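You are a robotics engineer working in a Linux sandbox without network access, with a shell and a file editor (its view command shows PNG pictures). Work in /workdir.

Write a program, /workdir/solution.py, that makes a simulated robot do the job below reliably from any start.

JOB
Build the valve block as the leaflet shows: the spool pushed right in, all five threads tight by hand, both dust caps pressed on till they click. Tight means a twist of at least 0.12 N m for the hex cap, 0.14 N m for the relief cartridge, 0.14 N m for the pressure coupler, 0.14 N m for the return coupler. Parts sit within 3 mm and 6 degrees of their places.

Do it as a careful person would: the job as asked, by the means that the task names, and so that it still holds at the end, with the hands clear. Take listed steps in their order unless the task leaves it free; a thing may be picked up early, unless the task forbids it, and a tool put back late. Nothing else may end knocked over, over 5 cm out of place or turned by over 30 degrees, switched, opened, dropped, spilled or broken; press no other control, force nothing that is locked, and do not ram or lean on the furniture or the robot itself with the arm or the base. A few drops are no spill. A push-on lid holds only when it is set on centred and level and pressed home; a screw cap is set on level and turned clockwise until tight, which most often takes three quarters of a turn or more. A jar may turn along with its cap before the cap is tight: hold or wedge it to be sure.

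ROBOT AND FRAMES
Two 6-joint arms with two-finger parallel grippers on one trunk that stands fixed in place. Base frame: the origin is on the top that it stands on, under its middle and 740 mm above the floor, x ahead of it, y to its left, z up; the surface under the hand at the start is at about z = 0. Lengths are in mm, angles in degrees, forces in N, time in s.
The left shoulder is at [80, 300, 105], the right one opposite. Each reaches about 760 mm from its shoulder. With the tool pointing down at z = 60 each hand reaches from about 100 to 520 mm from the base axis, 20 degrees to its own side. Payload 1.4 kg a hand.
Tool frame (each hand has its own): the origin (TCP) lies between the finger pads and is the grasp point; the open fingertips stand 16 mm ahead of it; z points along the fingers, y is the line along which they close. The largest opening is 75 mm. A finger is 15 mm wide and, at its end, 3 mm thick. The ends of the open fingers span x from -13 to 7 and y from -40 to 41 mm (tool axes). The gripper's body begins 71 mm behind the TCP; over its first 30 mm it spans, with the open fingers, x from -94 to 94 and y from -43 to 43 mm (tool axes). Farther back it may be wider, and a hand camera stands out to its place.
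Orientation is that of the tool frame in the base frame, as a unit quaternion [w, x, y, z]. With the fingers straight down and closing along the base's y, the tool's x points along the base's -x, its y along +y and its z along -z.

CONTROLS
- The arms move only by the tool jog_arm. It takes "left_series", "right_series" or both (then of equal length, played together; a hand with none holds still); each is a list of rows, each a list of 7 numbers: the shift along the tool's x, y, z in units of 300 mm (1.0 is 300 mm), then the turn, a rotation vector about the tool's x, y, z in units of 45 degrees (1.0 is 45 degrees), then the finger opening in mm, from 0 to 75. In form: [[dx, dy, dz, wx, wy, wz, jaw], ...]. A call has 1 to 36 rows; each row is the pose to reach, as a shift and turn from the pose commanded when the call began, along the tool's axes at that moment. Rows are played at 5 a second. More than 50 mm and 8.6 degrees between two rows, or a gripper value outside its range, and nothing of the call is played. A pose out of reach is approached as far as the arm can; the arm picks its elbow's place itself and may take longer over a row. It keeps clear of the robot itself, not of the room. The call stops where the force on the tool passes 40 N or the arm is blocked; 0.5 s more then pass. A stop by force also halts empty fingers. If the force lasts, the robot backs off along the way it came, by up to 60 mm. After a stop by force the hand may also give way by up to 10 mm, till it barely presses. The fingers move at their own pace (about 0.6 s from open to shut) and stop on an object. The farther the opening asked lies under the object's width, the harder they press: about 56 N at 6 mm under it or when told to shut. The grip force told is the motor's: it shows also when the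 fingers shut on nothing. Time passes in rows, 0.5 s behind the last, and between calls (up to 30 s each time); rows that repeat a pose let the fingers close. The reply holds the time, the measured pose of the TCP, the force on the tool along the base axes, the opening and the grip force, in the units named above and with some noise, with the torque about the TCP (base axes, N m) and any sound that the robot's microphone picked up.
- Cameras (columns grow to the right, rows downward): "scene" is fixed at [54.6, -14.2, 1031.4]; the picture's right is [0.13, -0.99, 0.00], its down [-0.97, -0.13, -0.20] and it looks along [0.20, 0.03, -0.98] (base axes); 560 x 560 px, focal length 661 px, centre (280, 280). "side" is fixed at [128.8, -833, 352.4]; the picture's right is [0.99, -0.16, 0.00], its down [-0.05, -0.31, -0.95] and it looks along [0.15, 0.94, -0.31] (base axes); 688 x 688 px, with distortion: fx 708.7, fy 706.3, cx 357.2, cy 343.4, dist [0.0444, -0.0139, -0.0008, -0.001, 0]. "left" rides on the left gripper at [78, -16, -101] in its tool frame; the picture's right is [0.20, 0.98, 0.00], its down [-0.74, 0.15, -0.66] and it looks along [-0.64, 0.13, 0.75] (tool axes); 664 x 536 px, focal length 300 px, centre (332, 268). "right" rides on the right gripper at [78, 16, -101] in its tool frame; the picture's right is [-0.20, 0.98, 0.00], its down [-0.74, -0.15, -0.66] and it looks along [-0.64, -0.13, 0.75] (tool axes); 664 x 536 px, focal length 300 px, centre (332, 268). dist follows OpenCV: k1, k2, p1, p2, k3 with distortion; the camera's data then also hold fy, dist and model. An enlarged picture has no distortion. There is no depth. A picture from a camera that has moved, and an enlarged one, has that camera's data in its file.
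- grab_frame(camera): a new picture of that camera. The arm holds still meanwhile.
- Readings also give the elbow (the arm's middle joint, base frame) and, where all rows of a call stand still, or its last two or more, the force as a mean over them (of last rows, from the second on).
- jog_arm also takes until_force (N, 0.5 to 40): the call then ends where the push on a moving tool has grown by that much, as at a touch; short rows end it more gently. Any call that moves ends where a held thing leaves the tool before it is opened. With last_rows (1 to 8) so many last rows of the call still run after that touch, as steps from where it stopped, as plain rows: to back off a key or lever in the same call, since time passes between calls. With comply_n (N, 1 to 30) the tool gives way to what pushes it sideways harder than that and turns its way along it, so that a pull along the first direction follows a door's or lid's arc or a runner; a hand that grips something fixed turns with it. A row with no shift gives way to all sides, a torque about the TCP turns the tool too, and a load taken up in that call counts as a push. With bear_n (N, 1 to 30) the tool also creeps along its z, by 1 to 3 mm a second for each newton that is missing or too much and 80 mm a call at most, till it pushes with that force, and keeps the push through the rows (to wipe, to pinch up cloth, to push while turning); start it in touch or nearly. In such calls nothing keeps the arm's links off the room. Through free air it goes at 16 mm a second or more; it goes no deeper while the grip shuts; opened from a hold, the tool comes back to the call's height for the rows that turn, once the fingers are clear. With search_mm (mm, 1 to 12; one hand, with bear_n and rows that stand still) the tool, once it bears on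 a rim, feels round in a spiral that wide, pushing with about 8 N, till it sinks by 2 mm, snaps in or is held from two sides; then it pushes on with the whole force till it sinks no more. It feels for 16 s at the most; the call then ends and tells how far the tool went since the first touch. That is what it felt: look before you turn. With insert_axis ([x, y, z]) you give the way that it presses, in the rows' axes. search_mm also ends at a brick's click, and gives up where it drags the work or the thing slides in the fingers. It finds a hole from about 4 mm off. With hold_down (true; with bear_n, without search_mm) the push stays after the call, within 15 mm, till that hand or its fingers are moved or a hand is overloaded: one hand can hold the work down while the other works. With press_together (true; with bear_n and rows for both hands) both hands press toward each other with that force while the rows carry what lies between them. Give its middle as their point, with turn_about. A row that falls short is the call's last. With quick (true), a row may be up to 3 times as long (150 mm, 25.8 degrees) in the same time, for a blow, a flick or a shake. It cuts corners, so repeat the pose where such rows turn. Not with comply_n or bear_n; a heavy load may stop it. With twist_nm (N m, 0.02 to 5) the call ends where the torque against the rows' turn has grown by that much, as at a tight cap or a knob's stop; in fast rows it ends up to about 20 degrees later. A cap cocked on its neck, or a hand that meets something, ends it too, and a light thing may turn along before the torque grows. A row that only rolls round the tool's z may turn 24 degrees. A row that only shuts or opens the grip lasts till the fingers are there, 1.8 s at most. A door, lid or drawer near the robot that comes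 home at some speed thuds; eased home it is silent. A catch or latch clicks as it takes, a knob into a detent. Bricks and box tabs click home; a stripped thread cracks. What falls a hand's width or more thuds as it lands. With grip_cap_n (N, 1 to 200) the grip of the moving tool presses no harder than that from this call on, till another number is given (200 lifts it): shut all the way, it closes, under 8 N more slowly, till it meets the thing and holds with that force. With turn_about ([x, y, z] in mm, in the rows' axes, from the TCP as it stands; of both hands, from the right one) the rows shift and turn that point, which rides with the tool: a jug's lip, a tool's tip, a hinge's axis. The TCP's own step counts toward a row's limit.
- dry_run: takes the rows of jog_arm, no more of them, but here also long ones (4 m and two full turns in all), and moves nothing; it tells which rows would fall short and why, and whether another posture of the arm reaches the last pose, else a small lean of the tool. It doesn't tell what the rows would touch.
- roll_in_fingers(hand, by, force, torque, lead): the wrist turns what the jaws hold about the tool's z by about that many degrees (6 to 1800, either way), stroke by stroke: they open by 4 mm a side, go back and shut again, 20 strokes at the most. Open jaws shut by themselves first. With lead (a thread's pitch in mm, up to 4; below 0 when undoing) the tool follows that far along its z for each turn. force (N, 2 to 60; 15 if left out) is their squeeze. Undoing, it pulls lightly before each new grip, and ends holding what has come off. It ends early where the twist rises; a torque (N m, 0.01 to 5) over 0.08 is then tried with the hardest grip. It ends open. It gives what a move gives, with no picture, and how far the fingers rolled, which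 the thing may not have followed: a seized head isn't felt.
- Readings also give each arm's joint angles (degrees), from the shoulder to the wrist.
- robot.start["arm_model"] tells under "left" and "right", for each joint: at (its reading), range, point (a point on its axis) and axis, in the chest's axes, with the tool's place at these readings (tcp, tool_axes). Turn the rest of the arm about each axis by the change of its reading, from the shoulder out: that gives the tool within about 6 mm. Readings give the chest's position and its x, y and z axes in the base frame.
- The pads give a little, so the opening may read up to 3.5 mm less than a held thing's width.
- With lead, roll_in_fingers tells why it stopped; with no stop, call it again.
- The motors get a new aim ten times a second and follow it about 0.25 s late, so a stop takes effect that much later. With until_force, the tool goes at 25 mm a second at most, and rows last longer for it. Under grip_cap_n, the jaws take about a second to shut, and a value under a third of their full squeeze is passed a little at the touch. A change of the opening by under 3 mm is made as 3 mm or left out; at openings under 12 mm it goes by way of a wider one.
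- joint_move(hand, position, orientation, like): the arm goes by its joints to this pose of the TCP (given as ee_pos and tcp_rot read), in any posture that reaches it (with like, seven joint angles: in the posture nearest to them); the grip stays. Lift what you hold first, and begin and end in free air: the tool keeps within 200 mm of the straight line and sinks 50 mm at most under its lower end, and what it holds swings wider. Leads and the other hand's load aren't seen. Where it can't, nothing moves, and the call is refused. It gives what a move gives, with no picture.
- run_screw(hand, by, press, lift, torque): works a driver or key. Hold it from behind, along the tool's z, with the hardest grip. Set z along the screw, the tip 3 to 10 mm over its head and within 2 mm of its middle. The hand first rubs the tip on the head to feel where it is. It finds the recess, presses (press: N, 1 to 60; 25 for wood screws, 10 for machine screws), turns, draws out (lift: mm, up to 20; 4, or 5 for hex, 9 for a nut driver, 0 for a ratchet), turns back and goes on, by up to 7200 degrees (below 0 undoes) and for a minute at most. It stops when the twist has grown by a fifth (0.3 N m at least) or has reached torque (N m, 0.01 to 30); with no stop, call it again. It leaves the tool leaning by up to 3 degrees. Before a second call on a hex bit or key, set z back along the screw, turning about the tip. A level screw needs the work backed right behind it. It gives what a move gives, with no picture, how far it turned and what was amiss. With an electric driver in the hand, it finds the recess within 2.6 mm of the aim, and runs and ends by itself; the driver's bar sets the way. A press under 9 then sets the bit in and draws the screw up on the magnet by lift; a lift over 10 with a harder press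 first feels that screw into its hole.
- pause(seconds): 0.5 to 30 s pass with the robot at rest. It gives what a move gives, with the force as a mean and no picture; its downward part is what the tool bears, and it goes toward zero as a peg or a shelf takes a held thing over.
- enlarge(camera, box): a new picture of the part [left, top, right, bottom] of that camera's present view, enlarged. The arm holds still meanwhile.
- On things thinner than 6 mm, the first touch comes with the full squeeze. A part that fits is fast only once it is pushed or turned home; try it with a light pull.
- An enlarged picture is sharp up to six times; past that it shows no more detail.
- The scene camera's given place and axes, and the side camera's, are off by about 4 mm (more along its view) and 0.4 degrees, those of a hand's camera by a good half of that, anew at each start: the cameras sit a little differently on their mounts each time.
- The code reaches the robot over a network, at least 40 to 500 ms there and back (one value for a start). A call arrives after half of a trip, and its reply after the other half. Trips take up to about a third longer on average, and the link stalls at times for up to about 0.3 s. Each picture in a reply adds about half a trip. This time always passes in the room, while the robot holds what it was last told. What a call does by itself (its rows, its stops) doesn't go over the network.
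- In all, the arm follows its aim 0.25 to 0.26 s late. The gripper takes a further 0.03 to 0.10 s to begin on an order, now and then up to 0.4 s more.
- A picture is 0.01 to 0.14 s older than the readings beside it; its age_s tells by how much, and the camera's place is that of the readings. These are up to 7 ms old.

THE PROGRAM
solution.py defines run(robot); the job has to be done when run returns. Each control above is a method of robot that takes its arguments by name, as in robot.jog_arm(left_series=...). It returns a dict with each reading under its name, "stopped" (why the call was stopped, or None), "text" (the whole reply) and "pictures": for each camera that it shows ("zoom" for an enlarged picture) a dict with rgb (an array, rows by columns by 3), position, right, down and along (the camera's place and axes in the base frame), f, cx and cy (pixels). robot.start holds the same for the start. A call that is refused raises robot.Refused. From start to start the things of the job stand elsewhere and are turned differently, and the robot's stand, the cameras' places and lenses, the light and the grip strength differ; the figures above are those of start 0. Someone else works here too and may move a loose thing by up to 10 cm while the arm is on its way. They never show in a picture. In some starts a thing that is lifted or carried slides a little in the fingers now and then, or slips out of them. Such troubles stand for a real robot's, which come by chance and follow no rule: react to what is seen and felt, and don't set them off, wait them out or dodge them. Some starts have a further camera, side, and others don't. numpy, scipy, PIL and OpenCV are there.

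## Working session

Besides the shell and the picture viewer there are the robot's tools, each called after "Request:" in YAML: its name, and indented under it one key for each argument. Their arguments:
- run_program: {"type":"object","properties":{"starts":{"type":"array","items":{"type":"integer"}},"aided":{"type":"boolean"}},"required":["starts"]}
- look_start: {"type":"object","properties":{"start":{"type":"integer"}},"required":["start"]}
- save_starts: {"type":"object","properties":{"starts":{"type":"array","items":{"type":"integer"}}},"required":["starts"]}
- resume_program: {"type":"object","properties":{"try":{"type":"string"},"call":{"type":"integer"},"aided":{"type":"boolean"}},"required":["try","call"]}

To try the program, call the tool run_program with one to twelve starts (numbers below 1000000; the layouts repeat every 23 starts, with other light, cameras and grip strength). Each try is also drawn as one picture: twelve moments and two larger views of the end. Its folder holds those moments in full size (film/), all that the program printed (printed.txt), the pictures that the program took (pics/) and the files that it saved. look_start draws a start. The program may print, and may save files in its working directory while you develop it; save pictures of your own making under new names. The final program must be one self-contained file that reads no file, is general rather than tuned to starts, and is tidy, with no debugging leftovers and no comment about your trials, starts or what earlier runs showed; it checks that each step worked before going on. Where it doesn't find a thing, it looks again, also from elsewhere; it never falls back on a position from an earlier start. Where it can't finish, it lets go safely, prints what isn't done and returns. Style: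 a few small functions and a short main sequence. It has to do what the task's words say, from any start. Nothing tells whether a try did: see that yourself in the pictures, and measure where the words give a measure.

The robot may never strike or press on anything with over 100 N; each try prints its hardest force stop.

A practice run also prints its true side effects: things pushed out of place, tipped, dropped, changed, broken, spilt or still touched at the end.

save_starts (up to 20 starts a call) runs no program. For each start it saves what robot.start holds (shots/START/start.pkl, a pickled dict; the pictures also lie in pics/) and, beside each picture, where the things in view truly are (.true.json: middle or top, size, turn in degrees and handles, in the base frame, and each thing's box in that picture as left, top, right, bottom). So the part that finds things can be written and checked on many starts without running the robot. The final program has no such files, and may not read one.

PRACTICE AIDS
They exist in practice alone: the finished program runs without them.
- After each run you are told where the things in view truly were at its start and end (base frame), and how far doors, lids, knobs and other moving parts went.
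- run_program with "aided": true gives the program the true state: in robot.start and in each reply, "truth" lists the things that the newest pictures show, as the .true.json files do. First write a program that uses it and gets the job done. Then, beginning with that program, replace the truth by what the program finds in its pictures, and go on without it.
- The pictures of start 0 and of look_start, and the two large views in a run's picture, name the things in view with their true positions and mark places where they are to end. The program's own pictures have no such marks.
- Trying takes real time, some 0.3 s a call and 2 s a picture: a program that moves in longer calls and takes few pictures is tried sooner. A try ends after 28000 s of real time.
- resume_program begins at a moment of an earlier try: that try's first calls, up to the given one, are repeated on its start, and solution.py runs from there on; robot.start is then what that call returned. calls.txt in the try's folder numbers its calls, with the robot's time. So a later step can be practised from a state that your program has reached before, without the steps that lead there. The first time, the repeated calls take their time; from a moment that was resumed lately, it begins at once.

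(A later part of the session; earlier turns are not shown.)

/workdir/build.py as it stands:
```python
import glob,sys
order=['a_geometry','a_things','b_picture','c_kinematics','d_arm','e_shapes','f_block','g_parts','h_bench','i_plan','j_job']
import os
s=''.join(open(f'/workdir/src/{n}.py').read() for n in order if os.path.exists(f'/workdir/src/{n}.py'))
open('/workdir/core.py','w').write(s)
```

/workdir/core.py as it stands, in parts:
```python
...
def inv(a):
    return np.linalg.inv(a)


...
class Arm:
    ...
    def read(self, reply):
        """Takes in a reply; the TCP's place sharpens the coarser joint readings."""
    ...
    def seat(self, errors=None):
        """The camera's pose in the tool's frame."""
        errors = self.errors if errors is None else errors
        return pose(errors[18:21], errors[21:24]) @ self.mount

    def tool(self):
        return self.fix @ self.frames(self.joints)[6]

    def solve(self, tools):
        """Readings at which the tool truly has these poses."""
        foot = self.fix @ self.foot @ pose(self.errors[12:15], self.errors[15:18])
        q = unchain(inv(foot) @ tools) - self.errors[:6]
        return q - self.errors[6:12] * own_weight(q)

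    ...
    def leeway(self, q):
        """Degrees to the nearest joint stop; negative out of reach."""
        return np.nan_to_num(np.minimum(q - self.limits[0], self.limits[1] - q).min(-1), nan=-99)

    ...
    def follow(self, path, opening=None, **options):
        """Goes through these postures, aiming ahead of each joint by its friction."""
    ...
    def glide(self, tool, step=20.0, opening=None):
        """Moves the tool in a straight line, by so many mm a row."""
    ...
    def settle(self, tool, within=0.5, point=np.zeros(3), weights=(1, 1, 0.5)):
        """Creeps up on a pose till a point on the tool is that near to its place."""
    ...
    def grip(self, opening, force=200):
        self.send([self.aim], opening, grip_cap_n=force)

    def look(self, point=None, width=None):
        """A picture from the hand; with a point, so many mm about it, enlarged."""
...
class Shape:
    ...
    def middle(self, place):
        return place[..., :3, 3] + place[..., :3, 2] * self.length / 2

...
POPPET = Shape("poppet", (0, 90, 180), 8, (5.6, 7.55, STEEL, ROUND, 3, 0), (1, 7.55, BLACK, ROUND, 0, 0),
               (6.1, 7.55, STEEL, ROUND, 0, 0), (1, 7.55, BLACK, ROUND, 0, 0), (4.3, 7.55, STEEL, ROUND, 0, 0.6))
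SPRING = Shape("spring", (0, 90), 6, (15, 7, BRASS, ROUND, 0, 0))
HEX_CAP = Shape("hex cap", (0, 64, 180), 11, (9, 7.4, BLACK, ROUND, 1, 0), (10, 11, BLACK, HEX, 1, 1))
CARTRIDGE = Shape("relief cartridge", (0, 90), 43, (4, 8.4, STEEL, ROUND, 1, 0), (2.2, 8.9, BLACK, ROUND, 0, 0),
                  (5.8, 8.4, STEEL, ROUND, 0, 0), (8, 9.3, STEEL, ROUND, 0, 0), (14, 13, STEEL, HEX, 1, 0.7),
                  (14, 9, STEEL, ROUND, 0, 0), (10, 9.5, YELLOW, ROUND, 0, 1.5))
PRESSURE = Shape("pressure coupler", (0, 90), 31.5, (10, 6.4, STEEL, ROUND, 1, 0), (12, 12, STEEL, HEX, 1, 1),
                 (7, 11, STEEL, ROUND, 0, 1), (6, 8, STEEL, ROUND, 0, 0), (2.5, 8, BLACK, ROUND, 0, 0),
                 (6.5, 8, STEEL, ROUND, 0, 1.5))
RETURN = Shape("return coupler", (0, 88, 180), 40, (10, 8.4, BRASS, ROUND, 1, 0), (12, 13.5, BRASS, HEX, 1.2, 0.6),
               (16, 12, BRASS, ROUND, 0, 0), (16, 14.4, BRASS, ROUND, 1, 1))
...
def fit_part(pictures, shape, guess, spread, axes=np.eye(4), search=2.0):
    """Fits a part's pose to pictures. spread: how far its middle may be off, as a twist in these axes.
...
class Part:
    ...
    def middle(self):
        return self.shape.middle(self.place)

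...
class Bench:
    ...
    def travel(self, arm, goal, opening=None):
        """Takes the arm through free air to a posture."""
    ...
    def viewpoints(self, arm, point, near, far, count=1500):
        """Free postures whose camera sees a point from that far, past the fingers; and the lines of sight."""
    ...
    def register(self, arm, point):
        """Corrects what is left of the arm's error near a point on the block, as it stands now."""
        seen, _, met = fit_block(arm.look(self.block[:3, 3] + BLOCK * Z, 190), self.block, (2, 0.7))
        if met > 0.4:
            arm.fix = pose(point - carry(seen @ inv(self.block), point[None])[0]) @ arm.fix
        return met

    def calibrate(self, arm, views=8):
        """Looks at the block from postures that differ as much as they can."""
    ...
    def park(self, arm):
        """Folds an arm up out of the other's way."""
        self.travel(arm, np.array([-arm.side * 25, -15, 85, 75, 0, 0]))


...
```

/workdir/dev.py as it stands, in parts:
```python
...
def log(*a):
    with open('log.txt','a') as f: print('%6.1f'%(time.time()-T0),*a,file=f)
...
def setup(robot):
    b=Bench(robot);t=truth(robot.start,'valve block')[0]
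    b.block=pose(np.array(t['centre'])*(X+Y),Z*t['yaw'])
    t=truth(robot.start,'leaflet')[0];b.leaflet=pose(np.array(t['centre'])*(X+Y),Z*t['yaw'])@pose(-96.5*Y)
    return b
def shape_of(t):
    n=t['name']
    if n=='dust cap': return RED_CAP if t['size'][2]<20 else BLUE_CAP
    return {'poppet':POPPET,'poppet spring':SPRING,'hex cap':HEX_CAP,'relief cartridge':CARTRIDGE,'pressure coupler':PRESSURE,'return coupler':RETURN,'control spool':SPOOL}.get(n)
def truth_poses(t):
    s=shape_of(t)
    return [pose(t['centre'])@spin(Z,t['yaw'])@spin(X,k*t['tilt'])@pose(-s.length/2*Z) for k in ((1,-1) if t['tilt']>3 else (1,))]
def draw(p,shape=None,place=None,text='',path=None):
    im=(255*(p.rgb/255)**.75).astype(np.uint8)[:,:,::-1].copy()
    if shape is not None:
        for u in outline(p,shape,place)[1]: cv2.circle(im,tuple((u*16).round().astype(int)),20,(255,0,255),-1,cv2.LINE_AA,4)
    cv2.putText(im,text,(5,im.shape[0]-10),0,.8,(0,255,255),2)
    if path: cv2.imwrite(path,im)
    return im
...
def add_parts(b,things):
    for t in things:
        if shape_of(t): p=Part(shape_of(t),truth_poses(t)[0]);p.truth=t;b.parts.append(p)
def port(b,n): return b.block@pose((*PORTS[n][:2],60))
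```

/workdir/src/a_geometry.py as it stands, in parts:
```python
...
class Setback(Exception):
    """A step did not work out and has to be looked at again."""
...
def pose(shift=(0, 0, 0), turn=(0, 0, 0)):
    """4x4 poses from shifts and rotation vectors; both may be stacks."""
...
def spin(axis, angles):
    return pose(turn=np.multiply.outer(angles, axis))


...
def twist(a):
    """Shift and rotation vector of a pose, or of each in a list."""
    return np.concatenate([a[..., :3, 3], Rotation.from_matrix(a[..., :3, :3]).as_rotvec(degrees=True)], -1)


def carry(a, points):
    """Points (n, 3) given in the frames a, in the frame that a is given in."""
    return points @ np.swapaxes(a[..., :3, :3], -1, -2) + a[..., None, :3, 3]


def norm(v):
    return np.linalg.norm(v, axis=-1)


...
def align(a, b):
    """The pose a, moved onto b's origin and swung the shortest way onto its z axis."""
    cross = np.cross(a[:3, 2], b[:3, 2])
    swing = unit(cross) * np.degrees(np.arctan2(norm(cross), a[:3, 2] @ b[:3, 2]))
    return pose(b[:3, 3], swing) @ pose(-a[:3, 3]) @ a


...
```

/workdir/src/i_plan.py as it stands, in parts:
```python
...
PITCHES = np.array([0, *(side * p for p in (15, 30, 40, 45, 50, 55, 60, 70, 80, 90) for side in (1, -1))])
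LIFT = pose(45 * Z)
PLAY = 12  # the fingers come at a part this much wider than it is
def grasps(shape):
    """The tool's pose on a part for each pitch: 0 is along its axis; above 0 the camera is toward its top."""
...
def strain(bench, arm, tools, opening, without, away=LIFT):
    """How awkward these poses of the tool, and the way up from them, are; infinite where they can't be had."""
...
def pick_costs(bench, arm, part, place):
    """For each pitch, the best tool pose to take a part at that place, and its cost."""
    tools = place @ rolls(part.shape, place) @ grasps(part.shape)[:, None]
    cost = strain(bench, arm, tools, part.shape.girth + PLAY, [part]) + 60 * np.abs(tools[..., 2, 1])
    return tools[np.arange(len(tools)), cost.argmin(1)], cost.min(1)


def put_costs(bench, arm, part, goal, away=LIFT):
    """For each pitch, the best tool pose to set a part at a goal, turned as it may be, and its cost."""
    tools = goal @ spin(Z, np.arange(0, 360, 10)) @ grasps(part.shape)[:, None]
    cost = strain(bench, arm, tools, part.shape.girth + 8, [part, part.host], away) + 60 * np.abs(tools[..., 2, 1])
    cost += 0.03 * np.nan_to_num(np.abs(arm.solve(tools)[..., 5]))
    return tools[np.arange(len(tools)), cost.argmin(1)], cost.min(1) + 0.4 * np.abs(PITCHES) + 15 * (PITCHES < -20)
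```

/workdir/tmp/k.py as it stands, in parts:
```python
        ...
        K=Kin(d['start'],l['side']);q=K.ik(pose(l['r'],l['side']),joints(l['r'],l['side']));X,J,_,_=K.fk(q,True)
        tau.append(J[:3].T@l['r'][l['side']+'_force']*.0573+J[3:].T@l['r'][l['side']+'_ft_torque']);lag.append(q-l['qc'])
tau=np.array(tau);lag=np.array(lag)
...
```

```bash
cd /workdir; python3 - <<'E'
s=open('/workdir/src/i_plan.py').read()
s=s.replace("LIFT = pose(45 * Z)","LIFT = pose(35 * Z)")
s=s.replace("def put_costs(bench, arm, part, goal, away=LIFT):","def put_costs(bench, arm, part, goal, away):")
open('/workdir/src/i_plan.py','w').write(s)
E
python3 build.py
cat > exp.py <<'E'
from dev import *
import dev
N=[0]
def snap(p,shape,place,text,store=True):
    N[0]+=1;draw(p,shape,place,text,'d%03d.jpg'%N[0])
    if store:
        import copy;q=copy.copy(p);q.rgb=p.rgb.astype(np.uint8);pickle.dump((q,shape.name if shape else None,place,text),open('d%03d.pkl'%N[0],'wb'))
def tr(b,a,shape):
    r=b.robot.grab_frame(camera=a.name)
    return [(tuple(carry(inv(b.block),np.array([t['centre']]))[0].round(1).tolist()),t['tilt'],t['yaw']) for t in r['truth'] if shape_of(t) is shape]
def use(b,a):
    o=b.arms[a is b.arms[0]]
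    if np.abs(o.q-[-o.side*25,-15,85,75,0,0]).max()>5: b.park(o)
def view(b,a,point,near_q,near=150,far=210):
    q,s=b.viewpoints(a,point,near,far)
    b.travel(a,q[(np.abs(q-near_q).max(1)+40*s[:,2]).argmin()])
def examine(b,part):
    for a in sorted(b.arms,key=lambda a:norm(a.foot[:3,3]-part.middle())):
        use(b,a);view(b,a,part.middle(),a.q);break
    p=a.look(part.middle(),part.shape.length*1.3+15)
    res=[fit_part([p],part.shape,g,(3,3,1,2,2,8)) for g in truth_poses(part.truth)]
    part.place,met=max(res,key=lambda r:r[1]);snap(p,part.shape,part.place,'exam %.2f'%met);return p
def in_hand(b,a,part):
    s=part.shape;g=a.tool()@a.hold;p=a.look(s.middle(g),s.length*1.2+15)
    f,met=fit_part([p],s,g,(2,1,2,1,4,1.5),a.tool());h=inv(a.tool())@f
    log('  in hand',round(met,2),s.middle(h)-s.middle(a.hold),twist(h@inv(a.hold))[3:],'w',a.width);a.hold=h;snap(p,s,f,'hand %.2f'%met)
def fetch(b,part,goal,away):
    first=examine(b,part);s=part.shape;opts=[]
    for a in b.arms:
        o=b.arms[a is b.arms[0]];keep=o.q;o.q=np.array([-o.side*25,-15,85,75,0,0.])
        t1,c1=pick_costs(b,a,part,part.place);t2,c2=put_costs(b,a,part,goal,away);o.q=keep;k=(c1+c2).argmin();opts.append(((c1+c2)[k],a,k,t1[k],t2[k]))
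    cost,a,k,take,put=min(opts,key=lambda o:o[0]);log(s.name,a.name,PITCHES[k],cost)
    if not np.isfinite(cost): raise Setback('no grasp')
    use(b,a);a.fix=np.eye(4);b.travel(a,a.solve(LIFT@take),s.girth+PLAY)
    p=a.look(part.middle(),s.length*1.3+15);old=part.place
    part.place,met=fit_part([p],s,old,(2,2,.7,1,1,3));snap(p,s,part.place,'pre %.2f'%met);log('  pre',round(met,2),part.middle()-s.middle(old))
    take=align(old,part.place)@inv(old)@take
    a.glide(take,8);a.settle(take,1.0);a.hold=inv(a.tool())@part.place;a.grip(0,30);log('  grip',a.width,a.reply[a.name+'_finger_force'])
    part.held=True;a.glide(LIFT@a.tool(),10);in_hand(b,a,part);a.load=carry(a.hold,s.hull[::4]);a.opening_real=a.width
    return a,put
def insert(b,a,part,mouth,put,goal,depth):
    s=part.shape;out=mouth[:3,2]
    hover=pose(mouth[:3,3]+out*8-goal[:3,3])@put
    b.travel(a,a.solve(hover));met=b.register(a,mouth[:3,3]);log('  reg',round(met,2),a.fix[:3,3]);in_hand(b,a,part)
    at=align(a.tool()@a.hold,mouth)@inv(a.hold)
    where=lambda:twist(inv(mouth)@align(mouth,a.tool()@a.hold))
    for attempt in range(4):
        a.glide(pose(out*2.5)@at,4);a.settle(pose(out*2.5)@at,.7,a.hold[:3,3],1-.7*np.abs(out));log('  above',where())
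        for d in np.arange(0,depth+.1,3 if depth<20 else 10):
            a.glide(pose(-out*d)@at,1.5 if depth<20 else 3);log('  down',d,where(),a.reply[a.name+'_force'],sound(a))
            if -where()[2]<d-7: break
        if where()[2]<-1.5: break
    part.place=a.tool()@a.hold;return at
def sound(a):
    return [l for l in a.reply['text'].split('\n') if any(w in l.lower() for w in('sound','click','crack','thud','heard'))]
def release(b,a,part,away=pose(25*Z)):
    a.follow([a.joints]);a.grip(part.shape.girth+8);part.held=False;a.load=None;log('  released',sound(a))
    try: a.glide(away@a.tool(),8)
    except Setback as e: log(e);a.glide(pose(12*Z)@a.tool(),8)
    log('  truth',tr(b,a,part.shape));snap(a.look(part.middle(),80),part.shape,part.place,'left')
def stroke_plan(b,part,place,seg=np.arange(0,720,10)):
    best=None
    for a in b.arms:
        o=b.arms[a is b.arms[0]];keep=o.q;o.q=np.array([-o.side*25,-15,85,75,0,0.])
        for k in range(5):
            tools=place@spin(Z,-seg)@grasps(part.shape)[k];c=strain(b,a,tools,part.shape.girth+10,[part],pose(6*Z));q=a.solve(tools)
            for i in range(36):
                n=0
                while n<18 and np.isfinite(c[i+n:i+n+2]).all() and np.abs(q[i+n+1]-q[i+n]).max()<25: n+=1
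                if n:
                    v=n*10-2*abs(PITCHES[k])-c[i:i+n+1].mean()
                    if best is None or v>best[0]: best=(v,a,k,seg[i],n*10)
        o.q=keep
    return best[1:]
def screw(b,part,mouth,force,maxturn=3000):
    s=part.shape;a,k,a0,span=stroke_plan(b,part,align(part.place,mouth)@pose((inv(mouth)@part.place)[2,3]*Z));log('  strokes',a.name,PITCHES[k],a0,span)
    use(b,a);G=grasps(s)[k];frame=align(part.place,mouth);z=(inv(mouth)@part.place)[2,3]
    if s.flats: a0=np.ceil(a0/60)*60;span=span//60*60-60 if span<180 else 120
    T=lambda ang,z:frame@pose(z*Z)@spin(Z,-ang)@G
    b.travel(a,a.solve(T(a0,z+20)) if a.leeway(a.solve(T(a0,z+20)))>0 else a.solve(T(a0,z+12)),s.girth+12);b.register(a,mouth[:3,3])
    def see():
        g=frame@pose(z*Z);p=a.look(s.middle(g),s.length*1.2+15);res=[fit_part([p],s,g@spin(Z,r),(.7,.7,3,3,3,15)) for r in (0,20,40)];f,met=max(res,key=lambda r:r[1]);snap(p,s,f,'port %.2f'%met)
        log('  seen',round(met,2),twist(inv(mouth)@align(mouth,f)),'truth',tr(b,a,s));return f
    see();turned=0;done=False
    while turned<maxturn and not done:
        a.glide(T(a0,z),8);a.settle(T(a0,z),1);a.grip(0,force);z0=(inv(mouth)@a.tool()@inv(G))[2,3]
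        for ang in np.arange(0,span,30):
            a.follow(a.solve(np.array([T(a0+ang+d,z-2-1.5*(ang+d)/360) for d in (7.5,15,22.5,30)])));turned+=30
            lag=a.aim-a.q;tq=a.reply[a.name+'_ft_torque'];log('   t',turned,twist(inv(T(a0+ang+30,0))@a.tool()),'lag',lag[3:],tq[2],a.width,sound(a))
            if abs(lag[5])>2.5: done=True;break
        z+=(inv(mouth)@a.tool()@inv(G))[2,3]-z0 if 0 else 0
        a.follow([a.joints]);a.grip(s.widest*2+8)
        a.follow(a.solve(np.array([T(a0+d,z+2) for d in np.linspace(ang+30,0,int(span/7.5))])))
        z=(inv(mouth)@see())[2,3]
    part.place=frame@pose(z*Z);a.glide(T(a0,z+12),8)
E
cat > solution.py <<'E'
import sys; sys.path.insert(0,'/workdir')
from exp import *
def run(robot):
    b=setup(robot);add_parts(b,robot.start['truth'])
    for a in b.arms: b.park(a)
    for a in b.arms: b.calibrate(a);b.park(a)
    get=lambda s:[p for p in b.parts if p.shape is s and not hasattr(p,'done')][0]
    for s,n,depth in ((POPPET,'CV1',6),(SPRING,'CV1',4),(HEX_CAP,'CV1',6),(CARTRIDGE,'RV',15),(PRESSURE,'P',6),(RETURN,'T',6)):
        p=get(s);p.done=1;mouth=port(b,n);goal=mouth@pose(-depth*Z)
        try:
            a,put=fetch(b,p,goal,pose((depth+8)*Z));insert(b,a,p,mouth,put,goal,depth+(0 if s in(POPPET,SPRING) else 6));release(b,a,p)
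            if s in (POPPET,SPRING): b.parts.remove(p)
            else: screw(b,p,mouth,15,900)
        except Setback as e: log('SETBACK',e)
E
```

```text
(no output)
```

Request:
run_program:
  starts: [1,16]
  aided: true

```text
start 1: the program ran to its end; ended at 972 s after 583 calls; force stops 0; side effects: none; picture: runs/010_start1/film.png
truly, at the start (base frame, mm): poppet middle [139.0, -38.0, 9.0], turned 157.0 degrees; poppet spring middle [406.0, 174.0, 8.0], turned -120.0 degrees; poppet middle [138.0, -124.0, 9.0], turned -49.0 degrees; poppet spring middle [181.0, 1.0, 8.0], turned -114.0 degrees; control spool middle [225.0, -218.0, 23.0], turned 180.0 degrees; hex cap middle [394.0, 304.0, 10.0], turned 140.0 degrees; hex cap middle [383.0, 58.0, 10.0], turned -27.0 degrees; relief cartridge middle [376.0, -343.0, 13.0], turned 173.0 degrees; pressure coupler middle [379.0, -12.0, 12.0], turned 165.0 degrees; return coupler middle [394.0, -116.0, 14.0], turned -156.0 degrees; dust cap middle [147.0, 377.0, 9.0], turned -38.0 degrees; dust cap middle [398.0, 238.0, 11.0], turned -40.0 degrees; valve block middle [275.0, 30.0, 34.0], turned -90.0 degrees; leaflet middle [577.0, -21.0, 133.0], turned -98.0 degrees; seal box middle [703.0, 445.0, 30.0], turned -100.0 degrees; carton middle [695.0, -480.0, 55.0], turned -89.0 degrees
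truly, at the end (base frame, mm): poppet middle [247.0, 82.0, 27.0], turned -141.0 degrees; poppet spring middle [247.0, 82.0, 44.0], turned -102.0 degrees; poppet middle [138.0, -124.0, 9.0], turned -49.0 degrees; poppet spring middle [181.0, 1.0, 8.0], turned -114.0 degrees; control spool middle [225.0, -218.0, 23.0], turned 180.0 degrees; hex cap middle [247.0, 82.0, 64.0], turned -170.0 degrees; hex cap middle [383.0, 58.0, 10.0], turned -27.0 degrees; relief cartridge middle [247.0, -20.0, 71.0], turned 40.0 degrees; pressure coupler middle [304.0, 60.0, 74.0], turned 162.0 degrees; return coupler middle [304.0, 0.0, 79.0], turned 20.0 degrees; dust cap middle [147.0, 377.0, 9.0], turned -38.0 degrees; dust cap middle [398.0, 238.0, 11.0], turned -40.0 degrees; valve block middle [275.0, 30.0, 34.0], turned -90.0 degrees; leaflet middle [577.0, -21.0, 133.0], turned -98.0 degrees

start 16: the program ran to its end; ended at 639 s after 451 calls; force stops 0; side effects: none; picture: runs/010_start16/film.png
truly, at the start (base frame, mm): poppet middle [360.0, 236.0, 9.0], turned 105.0 degrees; poppet spring middle [328.0, 370.0, 8.0], turned -51.0 degrees; poppet middle [206.0, 29.0, 9.0], turned 54.0 degrees; poppet spring middle [78.0, 483.0, 8.0], turned 166.0 degrees; control spool middle [175.0, -68.0, 23.0], turned 180.0 degrees; hex cap middle [344.0, 328.0, 10.0], turned -44.0 degrees; hex cap middle [317.0, 479.0, 10.0], turned 98.0 degrees; relief cartridge middle [70.0, 81.0, 13.0], turned 9.0 degrees; pressure coupler middle [421.0, -18.0, 12.0], turned -154.0 degrees; return coupler middle [369.0, 129.0, 14.0], turned -11.0 degrees; dust cap middle [16.0, 443.0, 9.0], turned 172.0 degrees; dust cap middle [230.0, 612.0, 11.0], turned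 -88.0 degrees; leaflet middle [525.0, 239.0, 133.0], turned -94.0 degrees; valve block middle [225.0, 180.0, 34.0], turned -90.0 degrees; carton middle [645.0, -330.0, 55.0], turned -89.0 degrees; seal box middle [653.0, 595.0, 30.0], turned -100.0 degrees
truly, at the end (base frame, mm): poppet middle [197.0, 232.0, 27.0], turned 0.0 degrees; poppet spring middle [196.0, 233.0, 44.0], turned 19.0 degrees; poppet middle [206.0, 29.0, 9.0], turned 54.0 degrees; poppet spring middle [78.0, 483.0, 8.0], turned 166.0 degrees; control spool middle [175.0, -68.0, 23.0], turned 180.0 degrees; hex cap middle [197.0, 232.0, 64.0], turned -11.0 degrees; hex cap middle [317.0, 479.0, 10.0], turned 98.0 degrees; relief cartridge middle [197.0, 130.0, 71.0], turned -76.0 degrees; pressure coupler middle [421.0, -18.0, 12.0], turned -154.0 degrees; return coupler middle [254.0, 150.0, 79.0], turned 45.0 degrees; dust cap middle [16.0, 443.0, 9.0], turned 172.0 degrees; dust cap middle [230.0, 612.0, 11.0], turned -88.0 degrees; valve block middle [225.0, 180.0, 34.0], turned -90.0 degrees; leaflet middle [525.0, 239.0, 133.0], turned -94.0 degrees; carton middle [645.0, -330.0, 55.0], turned -89.0 degrees; carton middle [495.0, -730.0, 55.0], turned -91.0 degrees
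```

```bash
cd /workdir; sed 's/  */ /g; s/\[ /[/g' runs/010_start1/log.txt | grep -v '^ *[0-9.]* t ' | cut -c1-170; echo; sed 's/  */ /g; s/\[ /[/g' runs/010_start1/log.txt | grep '^ *[0-9.]* t ' | cut -c1-150 | sed -n '1,34p'
```

```text
 89.9 poppet left 0 18.03759691231679
 100.1 pre 0.85 [0.04 0.08 0.04]
 105.3 grip 13.9 29.0
 109.3 in hand 0.93 [-1.7 -0.4 0.11] [-0.25 -0.51 0. ] w 13.9
 118.4 reg 0.66 [0.55 0.47 -0.47]
 120.4 in hand 0.89 [-0.13 0. 0.23] [-0.02 0.14 -0. ] w 13.9
 126.0 above [-0.54 0.1 1.7 -0.02 0.18 0. ]
 127.4 down 0.0 [-0.62 -0.61 0.49 -0.09 0.14 0. ] [1.0, -1.9, -0.3] []
 129.8 down 3.0 [-0.19 0.15 -4.28 0.09 -0.06 0. ] [-0.9, 2.1, -0.4] []
 131.6 down 6.0 [0.21 0.44 -6.27 0.19 -0.19 -0. ] [-0.4, 1.2, -0.1] []
 134.8 released []
 138.3 truth [((-52.0, -28.0, 27.0), 0, -141.0), ((154.0, -137.0, 9.0), 0, -49.0)]
 143.3 spring left 0 18.127800423115104
 146.5 pre 0.69 [0.32 -0.09 -0.14]
 150.6 grip 12.7 28.7
 154.1 in hand 0.51 [-0.63 0.19 -0.23] [-0.1 -1.86 -0. ] w 12.7
 160.8 reg 0.72 [-0.45 0.56 -0.61]
 162.5 in hand 0.5 [-0.11 0.14 0.15] [-0.15 -0.08 -0.01] w 12.7
 167.0 above [0.25 -0.17 2.2 -0.23 0.15 0. ]
 168.5 down 0.0 [-0.7 -0.95 -1.06 -0.15 0.05 0. ] [2.1, -1.6, 1.2] []
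 170.0 down 3.0 [-0.46 0.22 -4. 0.22 0.03 0. ] [0.7, 0.9, 1.0] []
 173.3 released []
 176.1 truth [((-52.0, -28.0, 44.0), 0, -102.0), ((29.0, -94.0, 8.0), 0, -114.0)]
 181.4 hex cap left 0 0.133322558510805
 185.6 pre 0.81 [2.34 -0.31 0.42]
 188.7 grip 21.1 28.1
 192.3 in hand 0.72 [0.24 0.15 -0.38] [0.01 0.05 0.18] w 21.1
 201.3 reg 0.66 [-0.45 0.64 -0.59]
 203.1 in hand 0.68 [0.41 -0.09 -0.35] [0.04 0.82 0.09] w 21.1
 208.3 above [-0.35 0.49 2.1 -0.13 -0.08 -0. ]
 210.2 down 0.0 [-0.56 -0.88 -0.98 0.06 0.27 0. ] [2.0, -0.4, 0.0] []
 212.1 down 3.0 [-0.56 -0.7 -1.46 0.08 0.25 -0. ] [2.5, -3.7, 3.6] []
 214.6 down 6.0 [-0.47 -0.87 -1.77 -0.15 0.12 0. ] [0.4, -3.4, 8.1] []
 217.7 down 9.0 [-0.32 -0.78 -1.81 -0. -0.07 0. ] [1.5, -3.4, 8.5] []
 222.2 released []
 225.1 truth [((-52.0, -28.0, 68.0), 0, 70.0), ((-28.0, 108.0, 10.0), 0, -27.0)]
 226.8 strokes left 0 10 180
 235.5 seen 0.81 [-0.15 -0.13 -1.25 -0.28 0.27 0. ] truth [((-52.0, -28.0, 68.0), 0, 70.0), ((-28.0, 108.0, 10.0), 0, -27.0)]
 267.3 seen 0.79 [-0.54 -0.07 -1.21 -0.4 -0.25 -0. ] truth [((-52.0, -28.0, 67.0), 0, -49.0), ((-28.0, 108.0, 10.0), 0, -27.0)]
 294.4 seen 0.82 [-0.54 0.06 -1.62 -0.75 0.02 0. ] truth [((-52.0, -28.0, 67.0), 0, -169.0), ((-28.0, 108.0, 10.0), 0, -27.0)]
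 321.0 seen 0.81 [-0.17 0.01 -2. -0.3 -0.13 0. ] truth [((-52.0, -28.0, 66.0), 0, 70.0), ((-28.0, 108.0, 10.0), 0, -27.0)]
 349.8 seen 0.81 [-0.3 -0.16 -3.13 -0.18 0.11 0. ] truth [((-52.0, -28.0, 66.0), 0, -50.0), ((-28.0, 108.0, 10.0), 0, -27.0)]
 378.8 seen 0.79 [-0.08 0.04 -3.32 -0.3 -0.07 -0. ] truth [((-52.0, -28.0, 65.0), 0, -170.0), ((-28.0, 108.0, 10.0), 0, -27.0)]
 406.8 seen 0.77 [-0.2 0.04 -3.83 -0.46 -0.15 0. ] truth [((-52.0, -28.0, 65.0), 0, 70.0), ((-28.0, 108.0, 10.0), 0, -27.0)]
 434.4 seen 0.77 [-0.11 0.08 -4.42 -0.23 0.12 0. ] truth [((-52.0, -28.0, 64.0), 0, -50.0), ((-28.0, 108.0, 10.0), 0, -27.0)]
 462.2 seen 0.77 [-0.37 -0.13 -4.82 -0.36 -0.18 0. ] truth [((-52.0, -28.0, 64.0), 0, -170.0), ((-28.0, 108.0, 10.0), 0, -27.0)]
 469.8 relief cartridge right 60 28.426599761762088
 474.1 pre 0.83 [-0.6 0.52 -0.38]
 485.4 grip 18.0 28.1
 488.8 in hand 0.85 [-1.36 -0.05 -0.18] [-0.34 -0.42 -0.66] w 18.0
 497.7 reg 0.71 [0.06 -0.96 -0.09]
 499.7 in hand 0.81 [0.23 0.14 -0.24] [-0.02 0.11 -0.22] w 18.0
 511.5 above [-0.34 0.4 2.38 0.34 0.08 0. ]
 512.8 down 0.0 [1.45 -0.76 -3.75 -0.1 -0.46 0. ] [-1.7, 0.8, -0.9] []
 515.0 down 10.0 [0.82 0.73 -13.3 0.19 -0.35 -0. ] [0.8, 0.5, -1.3] []
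 517.2 down 20.0 [-0.41 -0.83 -14.45 -0.31 0.52 -0. ] [-1.3, -2.0, 3.8] []
 520.3 released []
 523.1 truth [((50.0, -28.0, 75.0), 0, -141.0)]
 524.6 strokes right 0 60 180
 538.2 seen 0.71 [0.09 0.06 -13.61 0.17 0.28 0. ] truth [((50.0, -28.0, 75.0), 0, -141.0)]
 571.8 seen 0.69 [0.09 0.41 -14.56 0.24 0.14 -0. ] truth [((50.0, -28.0, 74.0), 0, 39.0)]
 605.2 seen 0.69 [-0.49 0.09 -14.87 0.24 0.3 -0. ] truth [((50.0, -28.0, 74.0), 0, -141.0)]
 637.9 seen 0.67 [-0.14 -0.55 -15.79 0.1 0.3 -0. ] truth [((50.0, -28.0, 73.0), 0, 39.0)]
 674.6 seen 0.65 [0.33 0.28 -16.41 -0.37 0.49 -0. ] truth [((50.0, -28.0, 72.0), 0, -141.0)]
 706.0 seen 0.7 [-0.27 0.48 -17.31 0.33 0.28 0. ] truth [((50.0, -28.0, 71.0), 0, 40.0)]
 718.0 pressure coupler left 50 26.091926988255707
 728.6 pre 0.68 [0.87 -0.36 0.3 ]
 735.7 grip 15.2 27.3
 739.2 in hand 0.28 [0.21 -0.25 0.37] [-0.06 -0.2 -0.25] w 15.2
 749.3 reg 0.6 [0.6 -0.29 -0.44]
 751.0 in hand 0.44 [0.21 0.03 -0.37] [-0.03 -1.24 -0.39] w 15.2
 765.1 above [0.34 -0.26 1.27 -0.2 0.3 0. ]
 766.8 down 0.0 [0.45 -0.42 0.89 0.09 0.05 0. ] [2.9, -0.3, -0.6] []
 769.2 down 3.0 [-0.83 -0.34 -0.78 -0.06 -0.13 0. ] [-1.2, 0.9, 1.4] []
 771.8 down 6.0 [0.06 -0.49 -1.13 -0.47 -0.36 0. ] [0.9, 2.1, 3.0] []
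 775.1 down 9.0 [0.51 -0.23 -1.4 -0.35 -0.62 0. ] [0.0, 1.7, 5.6] []
 788.9 above [-0.78 0.71 1.58 -0.72 0.1 0. ]
 790.8 down 0.0 [0.01 -0.08 -1.47 -0.18 0.11 0. ] [2.5, 0.6, -0.6] []
 792.9 down 3.0 [0.11 1.1 -2.53 0.19 0.13 0. ] [3.1, -1.3, -0.4] []
 795.1 down 6.0 [0.22 1.01 -3.3 0.14 0.07 0. ] [1.8, 1.8, 2.8] []
 798.2 down 9.0 [0.9 0.33 -3.48 -0.1 -0.28 -0. ] [0.2, 0.9, 4.2] []
 801.4 down 12.0 [1.79 -0.05 -3.83 -0.35 -1.04 0. ] [1.3, 1.0, 4.2] []
 804.4 released []
 807.1 truth [((-30.0, 29.0, 78.0), 0, -32.0)]
 808.7 strokes left 0 270 180
 818.6 seen 0.69 [-0.11 0.04 -3.77 -0.1 0.41 0. ] truth [((-30.0, 29.0, 78.0), 0, -32.0)]
 849.9 seen 0.67 [0.63 -0.57 -4.65 0.26 0.13 0. ] truth [((-30.0, 29.0, 77.0), 0, 150.0)]
 879.6 seen 0.3 [0.39 -0.72 -5.7 -0.41 -0.56 0. ] truth [((-30.0, 29.0, 76.0), 0, -28.0)]
 911.6 seen 0.69 [0.19 -0.35 -5.38 -0.12 0.22 -0. ] truth [((-30.0, 29.0, 76.0), 0, 156.0)]
 944.1 seen 0.6 [0.33 -0.21 -6.79 0.02 0.27 0. ] truth [((-30.0, 29.0, 75.0), 0, -20.0)]
 976.3 seen 0.53 [0.26 -0.42 -7.56 0.31 0.32 0. ] truth [((-30.0, 29.0, 74.0), 0, 162.0)]
 983.9 return coupler right 70 38.486479005621604
 988.1 pre 0.73 [0.8 0.75 -0.71]
 993.3 grip 28.2 28.8
 996.9 in hand 0.69 [-0.17 0.22 0.04] [0.13 -1.04 0.1 ] w 28.2
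1005.0 reg 0.48 [0.03 -3.68 0.08]
1006.9 in hand 0.65 [-0.25 0.23 0.56] [-0.33 2.44 -0.05] w 28.5
1024.7 above [-1.66 -2.38 7.69 -0.49 1.49 0. ]
1028.2 down 0.0 [-0.8 -5.76 -0.05 -1.27 0.14 0. ] [-1.4, 1.4, 0.4] []
1031.1 down 3.0 [-1.39 -2.16 -0.26 -0.06 0.5 0. ] [-3.5, 1.4, 0.4] []
1034.4 down 6.0 [-1.78 -2.29 -0.86 -0.45 1.22 -0. ] [2.7, 0.1, 3.1] []
1037.8 down 9.0 [-1.94 -2.42 -1.03 -0.5 1.47 0. ] [-2.9, -0.5, 2.7] []
1054.3 above [0.39 -0.69 0.6 0.39 -0.07 0. ]
1055.9 down 0.0 [-0.31 0.83 -0.01 0.03 -0.13 0. ] [-3.7, 0.7, 1.4] []
1058.4 down 3.0 [-0.64 0.76 -0.75 0.3 0.28 0. ] [-1.2, 0.8, 2.3] []
1061.0 down 6.0 [-0.91 0.14 -1.04 0.25 0.65 0. ] [-2.4, -0.3, 3.4] []
1064.5 down 9.0 [-0.89 0.34 -1.03 0.52 1.78 0. ] [-3.5, 1.2, 3.6] []
1080.5 above [0.14 2.08 0.57 0.48 -0.8 0. ]
1082.7 down 0.0 [0.28 0.36 -0.5 0.51 0.38 0. ] [1.6, 0.1, 2.0] []
1084.8 down 3.0 [0.16 0.57 -0.8 -0.04 0.15 0. ] [-2.5, -2.7, 1.6] []
1087.6 down 6.0 [-0.5 0.05 -0.99 0.27 0.98 0. ] [0.0, -3.1, 3.7] []
1091.2 down 9.0 [-1.23 -0.57 -1.05 0.34 1.83 0. ] [0.8, -3.3, 4.7] []
1103.4 above [0.54 0.28 1.57 -0.78 -0.12 0. ]
1105.2 down 0.0 [-0.24 2.11 0.58 0.82 0.21 0. ] [0.1, -0.3, -0.8] []
1107.7 down 3.0 [-0.62 1.79 -0.39 0.8 0.55 0. ] [-2.6, -1.2, 1.0] []
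1110.5 down 6.0 [-1.05 1.21 -0.75 0.35 0.95 -0. ] [0.1, -1.3, 2.5] []
1113.8 down 9.0 [-0.57 -1.41 -2.11 -0.15 1.23 0. ] [1.6, -2.8, 4.8] []
1117.7 down 12.0 [-1.22 -1.75 -2.25 -0.44 1.81 0. ] [-0.4, -2.4, 5.1] []
1121.1 released []
1124.5 truth [((30.0, 29.0, 83.0), 0, -162.0)]
1125.8 strokes right -15 60 180
1139.2 seen 0.21 [0.07 -0.85 -2.92 -1.45 -0.48 0. ] truth [((30.0, 29.0, 83.0), 0, -162.0)]
1169.8 seen 0.22 [0.96 -0.71 -3.07 -1.17 -1.92 -0. ] truth [((30.0, 29.0, 82.0), 0, 18.0)]
1200.1 seen 0.16 [0.15 -0.17 -3.38 -0.16 0.09 0. ] truth [((30.0, 29.0, 82.0), 0, -161.0)]
1231.2 seen 0.21 [1.66 -0.7 -4.53 -0.9 -2.74 -0. ] truth [((30.0, 29.0, 81.0), 0, 19.0)]
1262.9 seen 0.19 [-0.18 0.58 -5.69 1.02 -0.37 0. ] truth [((30.0, 29.0, 80.0), 0, -161.0)]
1295.9 seen 0.19 [-0.02 0.61 -6.75 1.29 -0.47 0. ] truth [((30.0, 29.0, 79.0), 0, 20.0)]

 244.1 t 30 [2.02 0.37 2.46 -0.37 0.6 -0.27] lag [-0.64 -0.14 0.69] 0.08 21.7 []
 247.4 t 60 [2.36 0.37 2.58 -0.03 0.56 -0.14] lag [-0.58 0.19 0.39] 0.03 21.7 []
 251.0 t 90 [2.4 -0.33 2.57 -0.32 0.09 -0.03] lag [-0.5 0.8 0.38] 0.07 21.7 []
 254.0 t 120 [2.45 -0.34 2.87 -0.16 0.32 -0.33] lag [-0.61 0.82 0.49] 0.07 21.7 []
 273.4 t 150 [1.37 0.46 2.85 -0.13 0.33 -0.18] lag [-0.07 -0.24 0.49] 0.05 21.4 []
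 276.3 t 180 [1.53 0.43 3.03 -0.01 0.81 -0.27] lag [-0.66 -0.19 0.49] 0.05 21.4 []
 279.0 t 210 [2.01 0.2 2.86 -0.27 0.47 -0.47] lag [-0.69 0.48 0.78] 0.07 21.4 []
 281.7 t 240 [2.26 -0.07 3.16 -0.31 0.36 -0.15] lag [-0.3 0.83 0.39] 0.08 21.4 []
 302.1 t 270 [0.47 0.3 2.22 -0.15 0.18 0.05] lag [-0.22 -0.15 0.29] 0.08 21.4 []
 304.7 t 300 [0.47 0.35 2.14 -0.1 0.13 -0.32] lag [-0.28 0.21 0.59] 0.1 21.4 []
 307.5 t 330 [0.85 0.24 2.12 0.09 0.08 -0.21] lag [-0.84 0.29 0.38] 0.07 21.4 []
 310.3 t 360 [1.11 0.27 2.32 -0.07 -0.19 -0.02] lag [-0.55 0.12 0.09] 0.08 21.4 []
 328.0 t 390 [0.26 0.18 2.32 -0.07 0.28 -0.13] lag [-0.34 -0.26 0.4 ] 0.07 21.7 []
 330.8 t 420 [0.68 0.26 2.64 -0.11 0.43 -0.17] lag [-0.57 -0.08 0.48] 0.08 21.7 []
 333.8 t 450 [1.04 0.38 2.74 0.16 -0.19 -0.24] lag [-0.56 0.1 0.28] 0.11 21.7 []
 336.9 t 480 [0.83 0.15 2.63 -0.27 0.4 -0.17] lag [-0.7 0.23 0.59] 0.06 21.7 []
 357.2 t 510 [0.67 0.35 3.35 -0.09 0.29 -0.34] lag [-0.36 -0.26 0.59] 0.06 21.4 []
 360.7 t 540 [0.92 0.32 3.55 -0.18 0.39 -0.03] lag [-0.55 -0.01 0.39] 0.08 21.4 []
 363.4 t 570 [1.35 0.23 3.66 -0.22 -0.08 -0.12] lag [-0.49 0.5 0.38] 0.06 21.4 []
 366.2 t 600 [1.36 0.09 3.6 -0.24 -0.05 -0.13] lag [-0.51 0.43 0.29] 0.08 21.4 []
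 385.5 t 630 [0.58 0.43 4.06 0.07 -0.08 -0.12] lag [0.17 0.19 0.4 ] 0.05 21.4 []
 388.4 t 660 [1.17 0.3 3.86 -0.02 0.48 -0.13] lag [-0.49 0.28 0.39] 0.1 21.4 []
 391.4 t 690 [1.01 0.02 3.98 0.03 0.19 -0.35] lag [-0.86 0.51 0.58] 0.04 21.4 []
 394.3 t 720 [1.14 -0.19 4.23 -0.16 0.07 -0.13] lag [-0.55 0.63 0.38] 0.08 21.4 []
 413.0 t 750 [0.48 0.38 3.23 -0.01 0.22 0.07] lag [-0.45 -0.16 0.19] 0.1 21.7 []
 416.0 t 780 [0.78 0.18 3.53 -0.12 0.06 -0.38] lag [-0.37 -0.08 0.68] 0.08 21.7 []
 418.8 t 810 [0.81 -0.26 3.64 -0.23 0.01 -0.31] lag [-0.75 0.68 0.68] 0.09 21.7 []
 421.6 t 840 [1. -0.04 3.76 -0.15 0.19 -0.19] lag [-0.84 0.61 0.48] 0.1 21.7 []
 440.9 t 870 [0.26 0.46 6.67 -0.16 0.38 -0.04] lag [-0.05 0.31 0.29] 0.1 21.4 []
 443.9 t 900 [0.8 0.47 6.75 -0.02 0.13 -0.14] lag [0.13 0.46 0.38] 0.07 21.4 []
 446.9 t 930 [0.66 -0.02 6.72 -0.05 0.04 -0.29] lag [-0.32 0.53 0.57] 0.06 21.4 []
 449.9 t 960 [1.19 0.15 6.9 -0.03 0.09 -0.22] lag [-0.33 0.42 0.39] 0.08 21.4 []
 545.1 t 30 [-0.46 0.36 15.16 -0.23 -0.06 -0.13] lag [-0.22 -0.16 0.44] 0.07 18.3 []
 548.0 t 60 [-0.11 0.95 15.55 0. -0.02 -0.53] lag [0.17 0.34 0.69] 0.1 18.3 []
```

```bash
cd /workdir; cat >> exp.py <<'E'
def screw2(b,part,mouth,seat,forces=(15,30,200)):
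    s=part.shape;a,k,a0,span=stroke_plan(b,part,align(part.place,mouth)@pose((inv(mouth)@part.place)[2,3]*Z));log('  strokes',a.name,PITCHES[k],a0,span)
    use(b,a);G=grasps(s)[k];frame=align(part.place,mouth);z=(inv(mouth)@part.place)[2,3]
    if s.flats: a0=np.ceil(a0/60)*60;span=120
    T=lambda ang,z:frame@pose(z*Z)@spin(Z,-ang)@G
    b.travel(a,a.solve(T(a0,z+20)) if a.leeway(a.solve(T(a0,z+20)))>0 else a.solve(T(a0,z+12)),s.girth+12);b.register(a,mouth[:3,3])
    a.glide(T(a0,z),8);a.settle(T(a0,z),1);forces=list(forces)
    for n in range(22):
        a.grip(0,forces[0]);hit=False;ang=0
        while ang<span:
            step=span if z>-seat+1.2 else 15
            a.follow(a.solve(np.array([T(a0+ang+d,z-2-1.5*(ang+d)/360) for d in np.linspace(0,step,int(step/7.4)+1)[1:]])));ang+=step
            lag=a.aim-a.q;tq=a.reply[a.name+'_ft_torque'];snd=sound(a)
            if tq[2]>.13 or step>15 or snd: log('   t',n,ang,forces[0],'lag',lag[3:],tq[2],a.width,snd)
            hit=hit+(tq[2]>.16)
            if hit>=5: break
        a.follow([a.joints]);a.grip(s.widest*2+8);z=max(z-1.5*ang/360,-seat)
        a.follow(a.solve(np.array([T(a0+d,z) for d in np.linspace(ang,0,int(ang/7.4)+2)])))
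        if step==15:
            g=frame@pose(z*Z);p=a.look(s.middle(g),s.length*1.2+15);res=[fit_part([p],s,g@spin(Z,r),(.3,.3,2,1,1,15)) for r in (0,20,40)];f,met=max(res,key=lambda r:r[1]);snap(p,s,f,'port %.2f'%met)
            log('  z',round(z,1),'seen',round(met,2),twist(inv(mouth)@align(mouth,f))[:3],'truth',tr(b,a,s))
            if s.flats: frame=align(f,mouth);frame=frame@spin(Z,60*round(twist(inv(frame)@align(T(0,0)@inv(G),mouth))[5]/60))
        if hit:
            forces.pop(0)
            if not forces: break
    part.place=frame@pose(z*Z);a.glide(T(a0,z+12),8)
def press(b,a,at,out,ds):
    for d in ds:
        a.glide(pose(-out*d)@at,1.5);log('  press',d,twist(inv(at)@a.tool()),a.reply[a.name+'_force'],sound(a))
E
cat > solution.py <<'E'
import sys; sys.path.insert(0,'/workdir')
from exp import *
def run(robot):
    b=setup(robot);add_parts(b,robot.start['truth'])
    for a in b.arms: b.park(a)
    for a in b.arms: b.calibrate(a);b.park(a)
    get=lambda s:[p for p in b.parts if p.shape is s and not hasattr(p,'done')][0]
    y=b.block[1,3]
    jobs=[(SPOOL,0,70),(HEX_CAP,'CV1',2,9),(CARTRIDGE,'RV',14,20)] if y>100 else [(SPOOL,0,70),(PRESSURE,'P',4,10),(RED_CAP,'P',15)] if b.leaflet[1,3]<-5 else [(RETURN,'T',4,10),(BLUE_CAP,'T',10)]
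    for s,n,depth,*seat in jobs:
        p=get(s);p.done=1;mouth=port(b,n) if n else b.block@BORE
        if s in (RED_CAP,BLUE_CAP): p.host=last;mouth=mouth@pose((last.shape.length-10)*Z)
        goal=mouth@pose(-depth*Z);last=p
        try:
            a,put=fetch(b,p,goal,pose((depth+8)*mouth[:3,2]));at=insert(b,a,p,mouth,put,goal,depth+6)
            if not seat:
                snap(a.look(p.middle(),100),s,p.place,'in');press(b,a,at,mouth[:3,2],range(depth+8,depth+(16 if s is SPOOL else 40),4))
            release(b,a,p)
            if seat: screw2(b,p,mouth,seat[0],(15,30,200) if y>100 else (15,30))
        except Setback as e: log('SETBACK',e)
E
```

```text
(no output)
```

Request:
run_program:
  starts: [1,22,13]
  aided: true

```text
start 1: the program ran to its end; ended at 454 s after 210 calls; force stops 0; side effects: none; picture: runs/011_start1/film.png
truly, at the start (base frame, mm): poppet middle [139.0, -38.0, 9.0], turned 157.0 degrees; poppet spring middle [406.0, 174.0, 8.0], turned -120.0 degrees; poppet middle [138.0, -124.0, 9.0], turned -49.0 degrees; poppet spring middle [181.0, 1.0, 8.0], turned -114.0 degrees; control spool middle [225.0, -218.0, 23.0], turned 180.0 degrees; hex cap middle [394.0, 304.0, 10.0], turned 140.0 degrees; hex cap middle [383.0, 58.0, 10.0], turned -27.0 degrees; relief cartridge middle [376.0, -343.0, 13.0], turned 173.0 degrees; pressure coupler middle [379.0, -12.0, 12.0], turned 165.0 degrees; return coupler middle [394.0, -116.0, 14.0], turned -156.0 degrees; dust cap middle [147.0, 377.0, 9.0], turned -38.0 degrees; dust cap middle [398.0, 238.0, 11.0], turned -40.0 degrees; valve block middle [275.0, 30.0, 34.0], turned -90.0 degrees; leaflet middle [577.0, -21.0, 133.0], turned -98.0 degrees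; seal box middle [703.0, 445.0, 30.0], turned -100.0 degrees; carton middle [695.0, -480.0, 55.0], turned -89.0 degrees
truly, at the end (base frame, mm): poppet middle [139.0, -38.0, 9.0], turned 157.0 degrees; poppet spring middle [406.0, 174.0, 8.0], turned -120.0 degrees; poppet middle [138.0, -124.0, 9.0], turned -49.0 degrees; poppet spring middle [181.0, 1.0, 8.0], turned -114.0 degrees; control spool middle [275.0, -90.0, 26.0], turned 129.0 degrees; hex cap middle [394.0, 304.0, 10.0], turned 140.0 degrees; hex cap middle [464.0, 108.0, 10.0], turned -29.0 degrees; relief cartridge middle [376.0, -343.0, 13.0], turned 173.0 degrees; pressure coupler middle [304.0, 60.0, 72.0], turned -20.0 degrees; return coupler middle [394.0, -116.0, 14.0], turned -156.0 degrees; dust cap middle [304.0, 60.0, 88.0], turned 84.0 degrees; dust cap middle [398.0, 238.0, 11.0], turned -40.0 degrees; valve block middle [275.0, 30.0, 34.0], turned -90.0 degrees; leaflet middle [577.0, -21.0, 133.0], turned -98.0 degrees

start 22: the program ran to its end; ended at 137 s after 76 calls; force stops 0; side effects: none; picture: runs/011_start22/film.png
truly, at the start (base frame, mm): poppet middle [148.0, 430.0, 9.0], turned -47.0 degrees; poppet spring middle [189.0, 388.0, 8.0], turned -43.0 degrees; poppet middle [276.0, 350.0, 9.0], turned 17.0 degrees; poppet spring middle [141.0, 119.0, 8.0], turned 69.0 degrees; control spool middle [225.0, -168.0, 23.0], turned 180.0 degrees; hex cap middle [387.0, 379.0, 10.0], turned -103.0 degrees; hex cap middle [405.0, 130.0, 10.0], turned -176.0 degrees; relief cartridge middle [155.0, -160.0, 13.0], turned -169.0 degrees; pressure coupler middle [278.0, -153.0, 12.0], turned 150.0 degrees; return coupler middle [395.0, -45.0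, 14.0], turned 82.0 degrees; dust cap middle [141.0, 281.0, 9.0], turned 80.0 degrees; dust cap middle [146.0, 353.0, 11.0], turned 54.0 degrees; leaflet middle [590.0, 127.0, 133.0], turned -89.0 degrees; valve block middle [275.0, 80.0, 34.0], turned -90.0 degrees; carton middle [695.0, -430.0, 55.0], turned -89.0 degrees; seal box middle [703.0, 495.0, 30.0], turned -100.0 degrees
truly, at the end (base frame, mm): poppet middle [148.0, 430.0, 9.0], turned -47.0 degrees; poppet spring middle [189.0, 388.0, 8.0], turned -43.0 degrees; poppet middle [276.0, 350.0, 9.0], turned 17.0 degrees; poppet spring middle [141.0, 119.0, 8.0], turned 69.0 degrees; control spool middle [225.0, -168.0, 23.0], turned 180.0 degrees; hex cap middle [387.0, 379.0, 10.0], turned -103.0 degrees; hex cap middle [405.0, 130.0, 10.0], turned -176.0 degrees; relief cartridge middle [155.0, -160.0, 13.0], turned -169.0 degrees; pressure coupler middle [278.0, -153.0, 12.0], turned 150.0 degrees; return coupler middle [395.0, -45.0, 14.0], turned 82.0 degrees; dust cap middle [141.0, 281.0, 9.0], turned 80.0 degrees; dust cap middle [305.0, 50.0, 61.0], turned 171.0 degrees; valve block middle [275.0, 80.0, 34.0], turned -90.0 degrees; leaflet middle [590.0, 127.0, 133.0], turned -89.0 degrees

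start 13: the program ran to its end; ended at 301 s after 152 calls; force stops 0; side effects: none; picture: runs/011_start13/film.png
truly, at the start (base frame, mm): poppet middle [339.0, 133.0, 9.0], turned 144.0 degrees; poppet spring middle [355.0, 411.0, 8.0], turned 99.0 degrees; poppet middle [172.0, 15.0, 9.0], turned -168.0 degrees; poppet spring middle [423.0, 109.0, 8.0], turned 107.0 degrees; control spool middle [225.0, -218.0, 23.0], turned 180.0 degrees; hex cap middle [395.0, 217.0, 10.0], turned 30.0 degrees; hex cap middle [406.0, 160.0, 10.0], turned -148.0 degrees; relief cartridge middle [276.0, -217.0, 13.0], turned 160.0 degrees; pressure coupler middle [404.0, -149.0, 12.0], turned -1.0 degrees; return coupler middle [413.0, -67.0, 14.0], turned -8.0 degrees; dust cap middle [141.0, 283.0, 9.0], turned -2.0 degrees; dust cap middle [461.0, 221.0, 11.0], turned -122.0 degrees; valve block middle [275.0, 30.0, 34.0], turned -90.0 degrees; leaflet middle [582.0, -40.0, 133.0], turned -96.0 degrees; seal box middle [703.0, 445.0, 30.0], turned -100.0 degrees; carton middle [695.0, -480.0, 55.0], turned -89.0 degrees
truly, at the end (base frame, mm): poppet middle [339.0, 133.0, 9.0], turned 144.0 degrees; poppet spring middle [355.0, 411.0, 8.0], turned 99.0 degrees; poppet middle [172.0, 15.0, 9.0], turned -168.0 degrees; poppet spring middle [423.0, 109.0, 8.0], turned 107.0 degrees; control spool middle [263.0, -98.0, 14.0], turned 163.0 degrees; hex cap middle [395.0, 217.0, 10.0], turned 30.0 degrees; hex cap middle [406.0, 160.0, 10.0], turned -148.0 degrees; relief cartridge middle [276.0, -217.0, 13.0], turned 160.0 degrees; pressure coupler middle [304.0, 60.0, 72.0], turned 90.0 degrees; return coupler middle [413.0, -67.0, 14.0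], turned -8.0 degrees; dust cap middle [141.0, 283.0, 9.0], turned -2.0 degrees; dust cap middle [461.0, 221.0, 11.0], turned -122.0 degrees; valve block middle [275.0, 30.0, 34.0], turned -90.0 degrees
```

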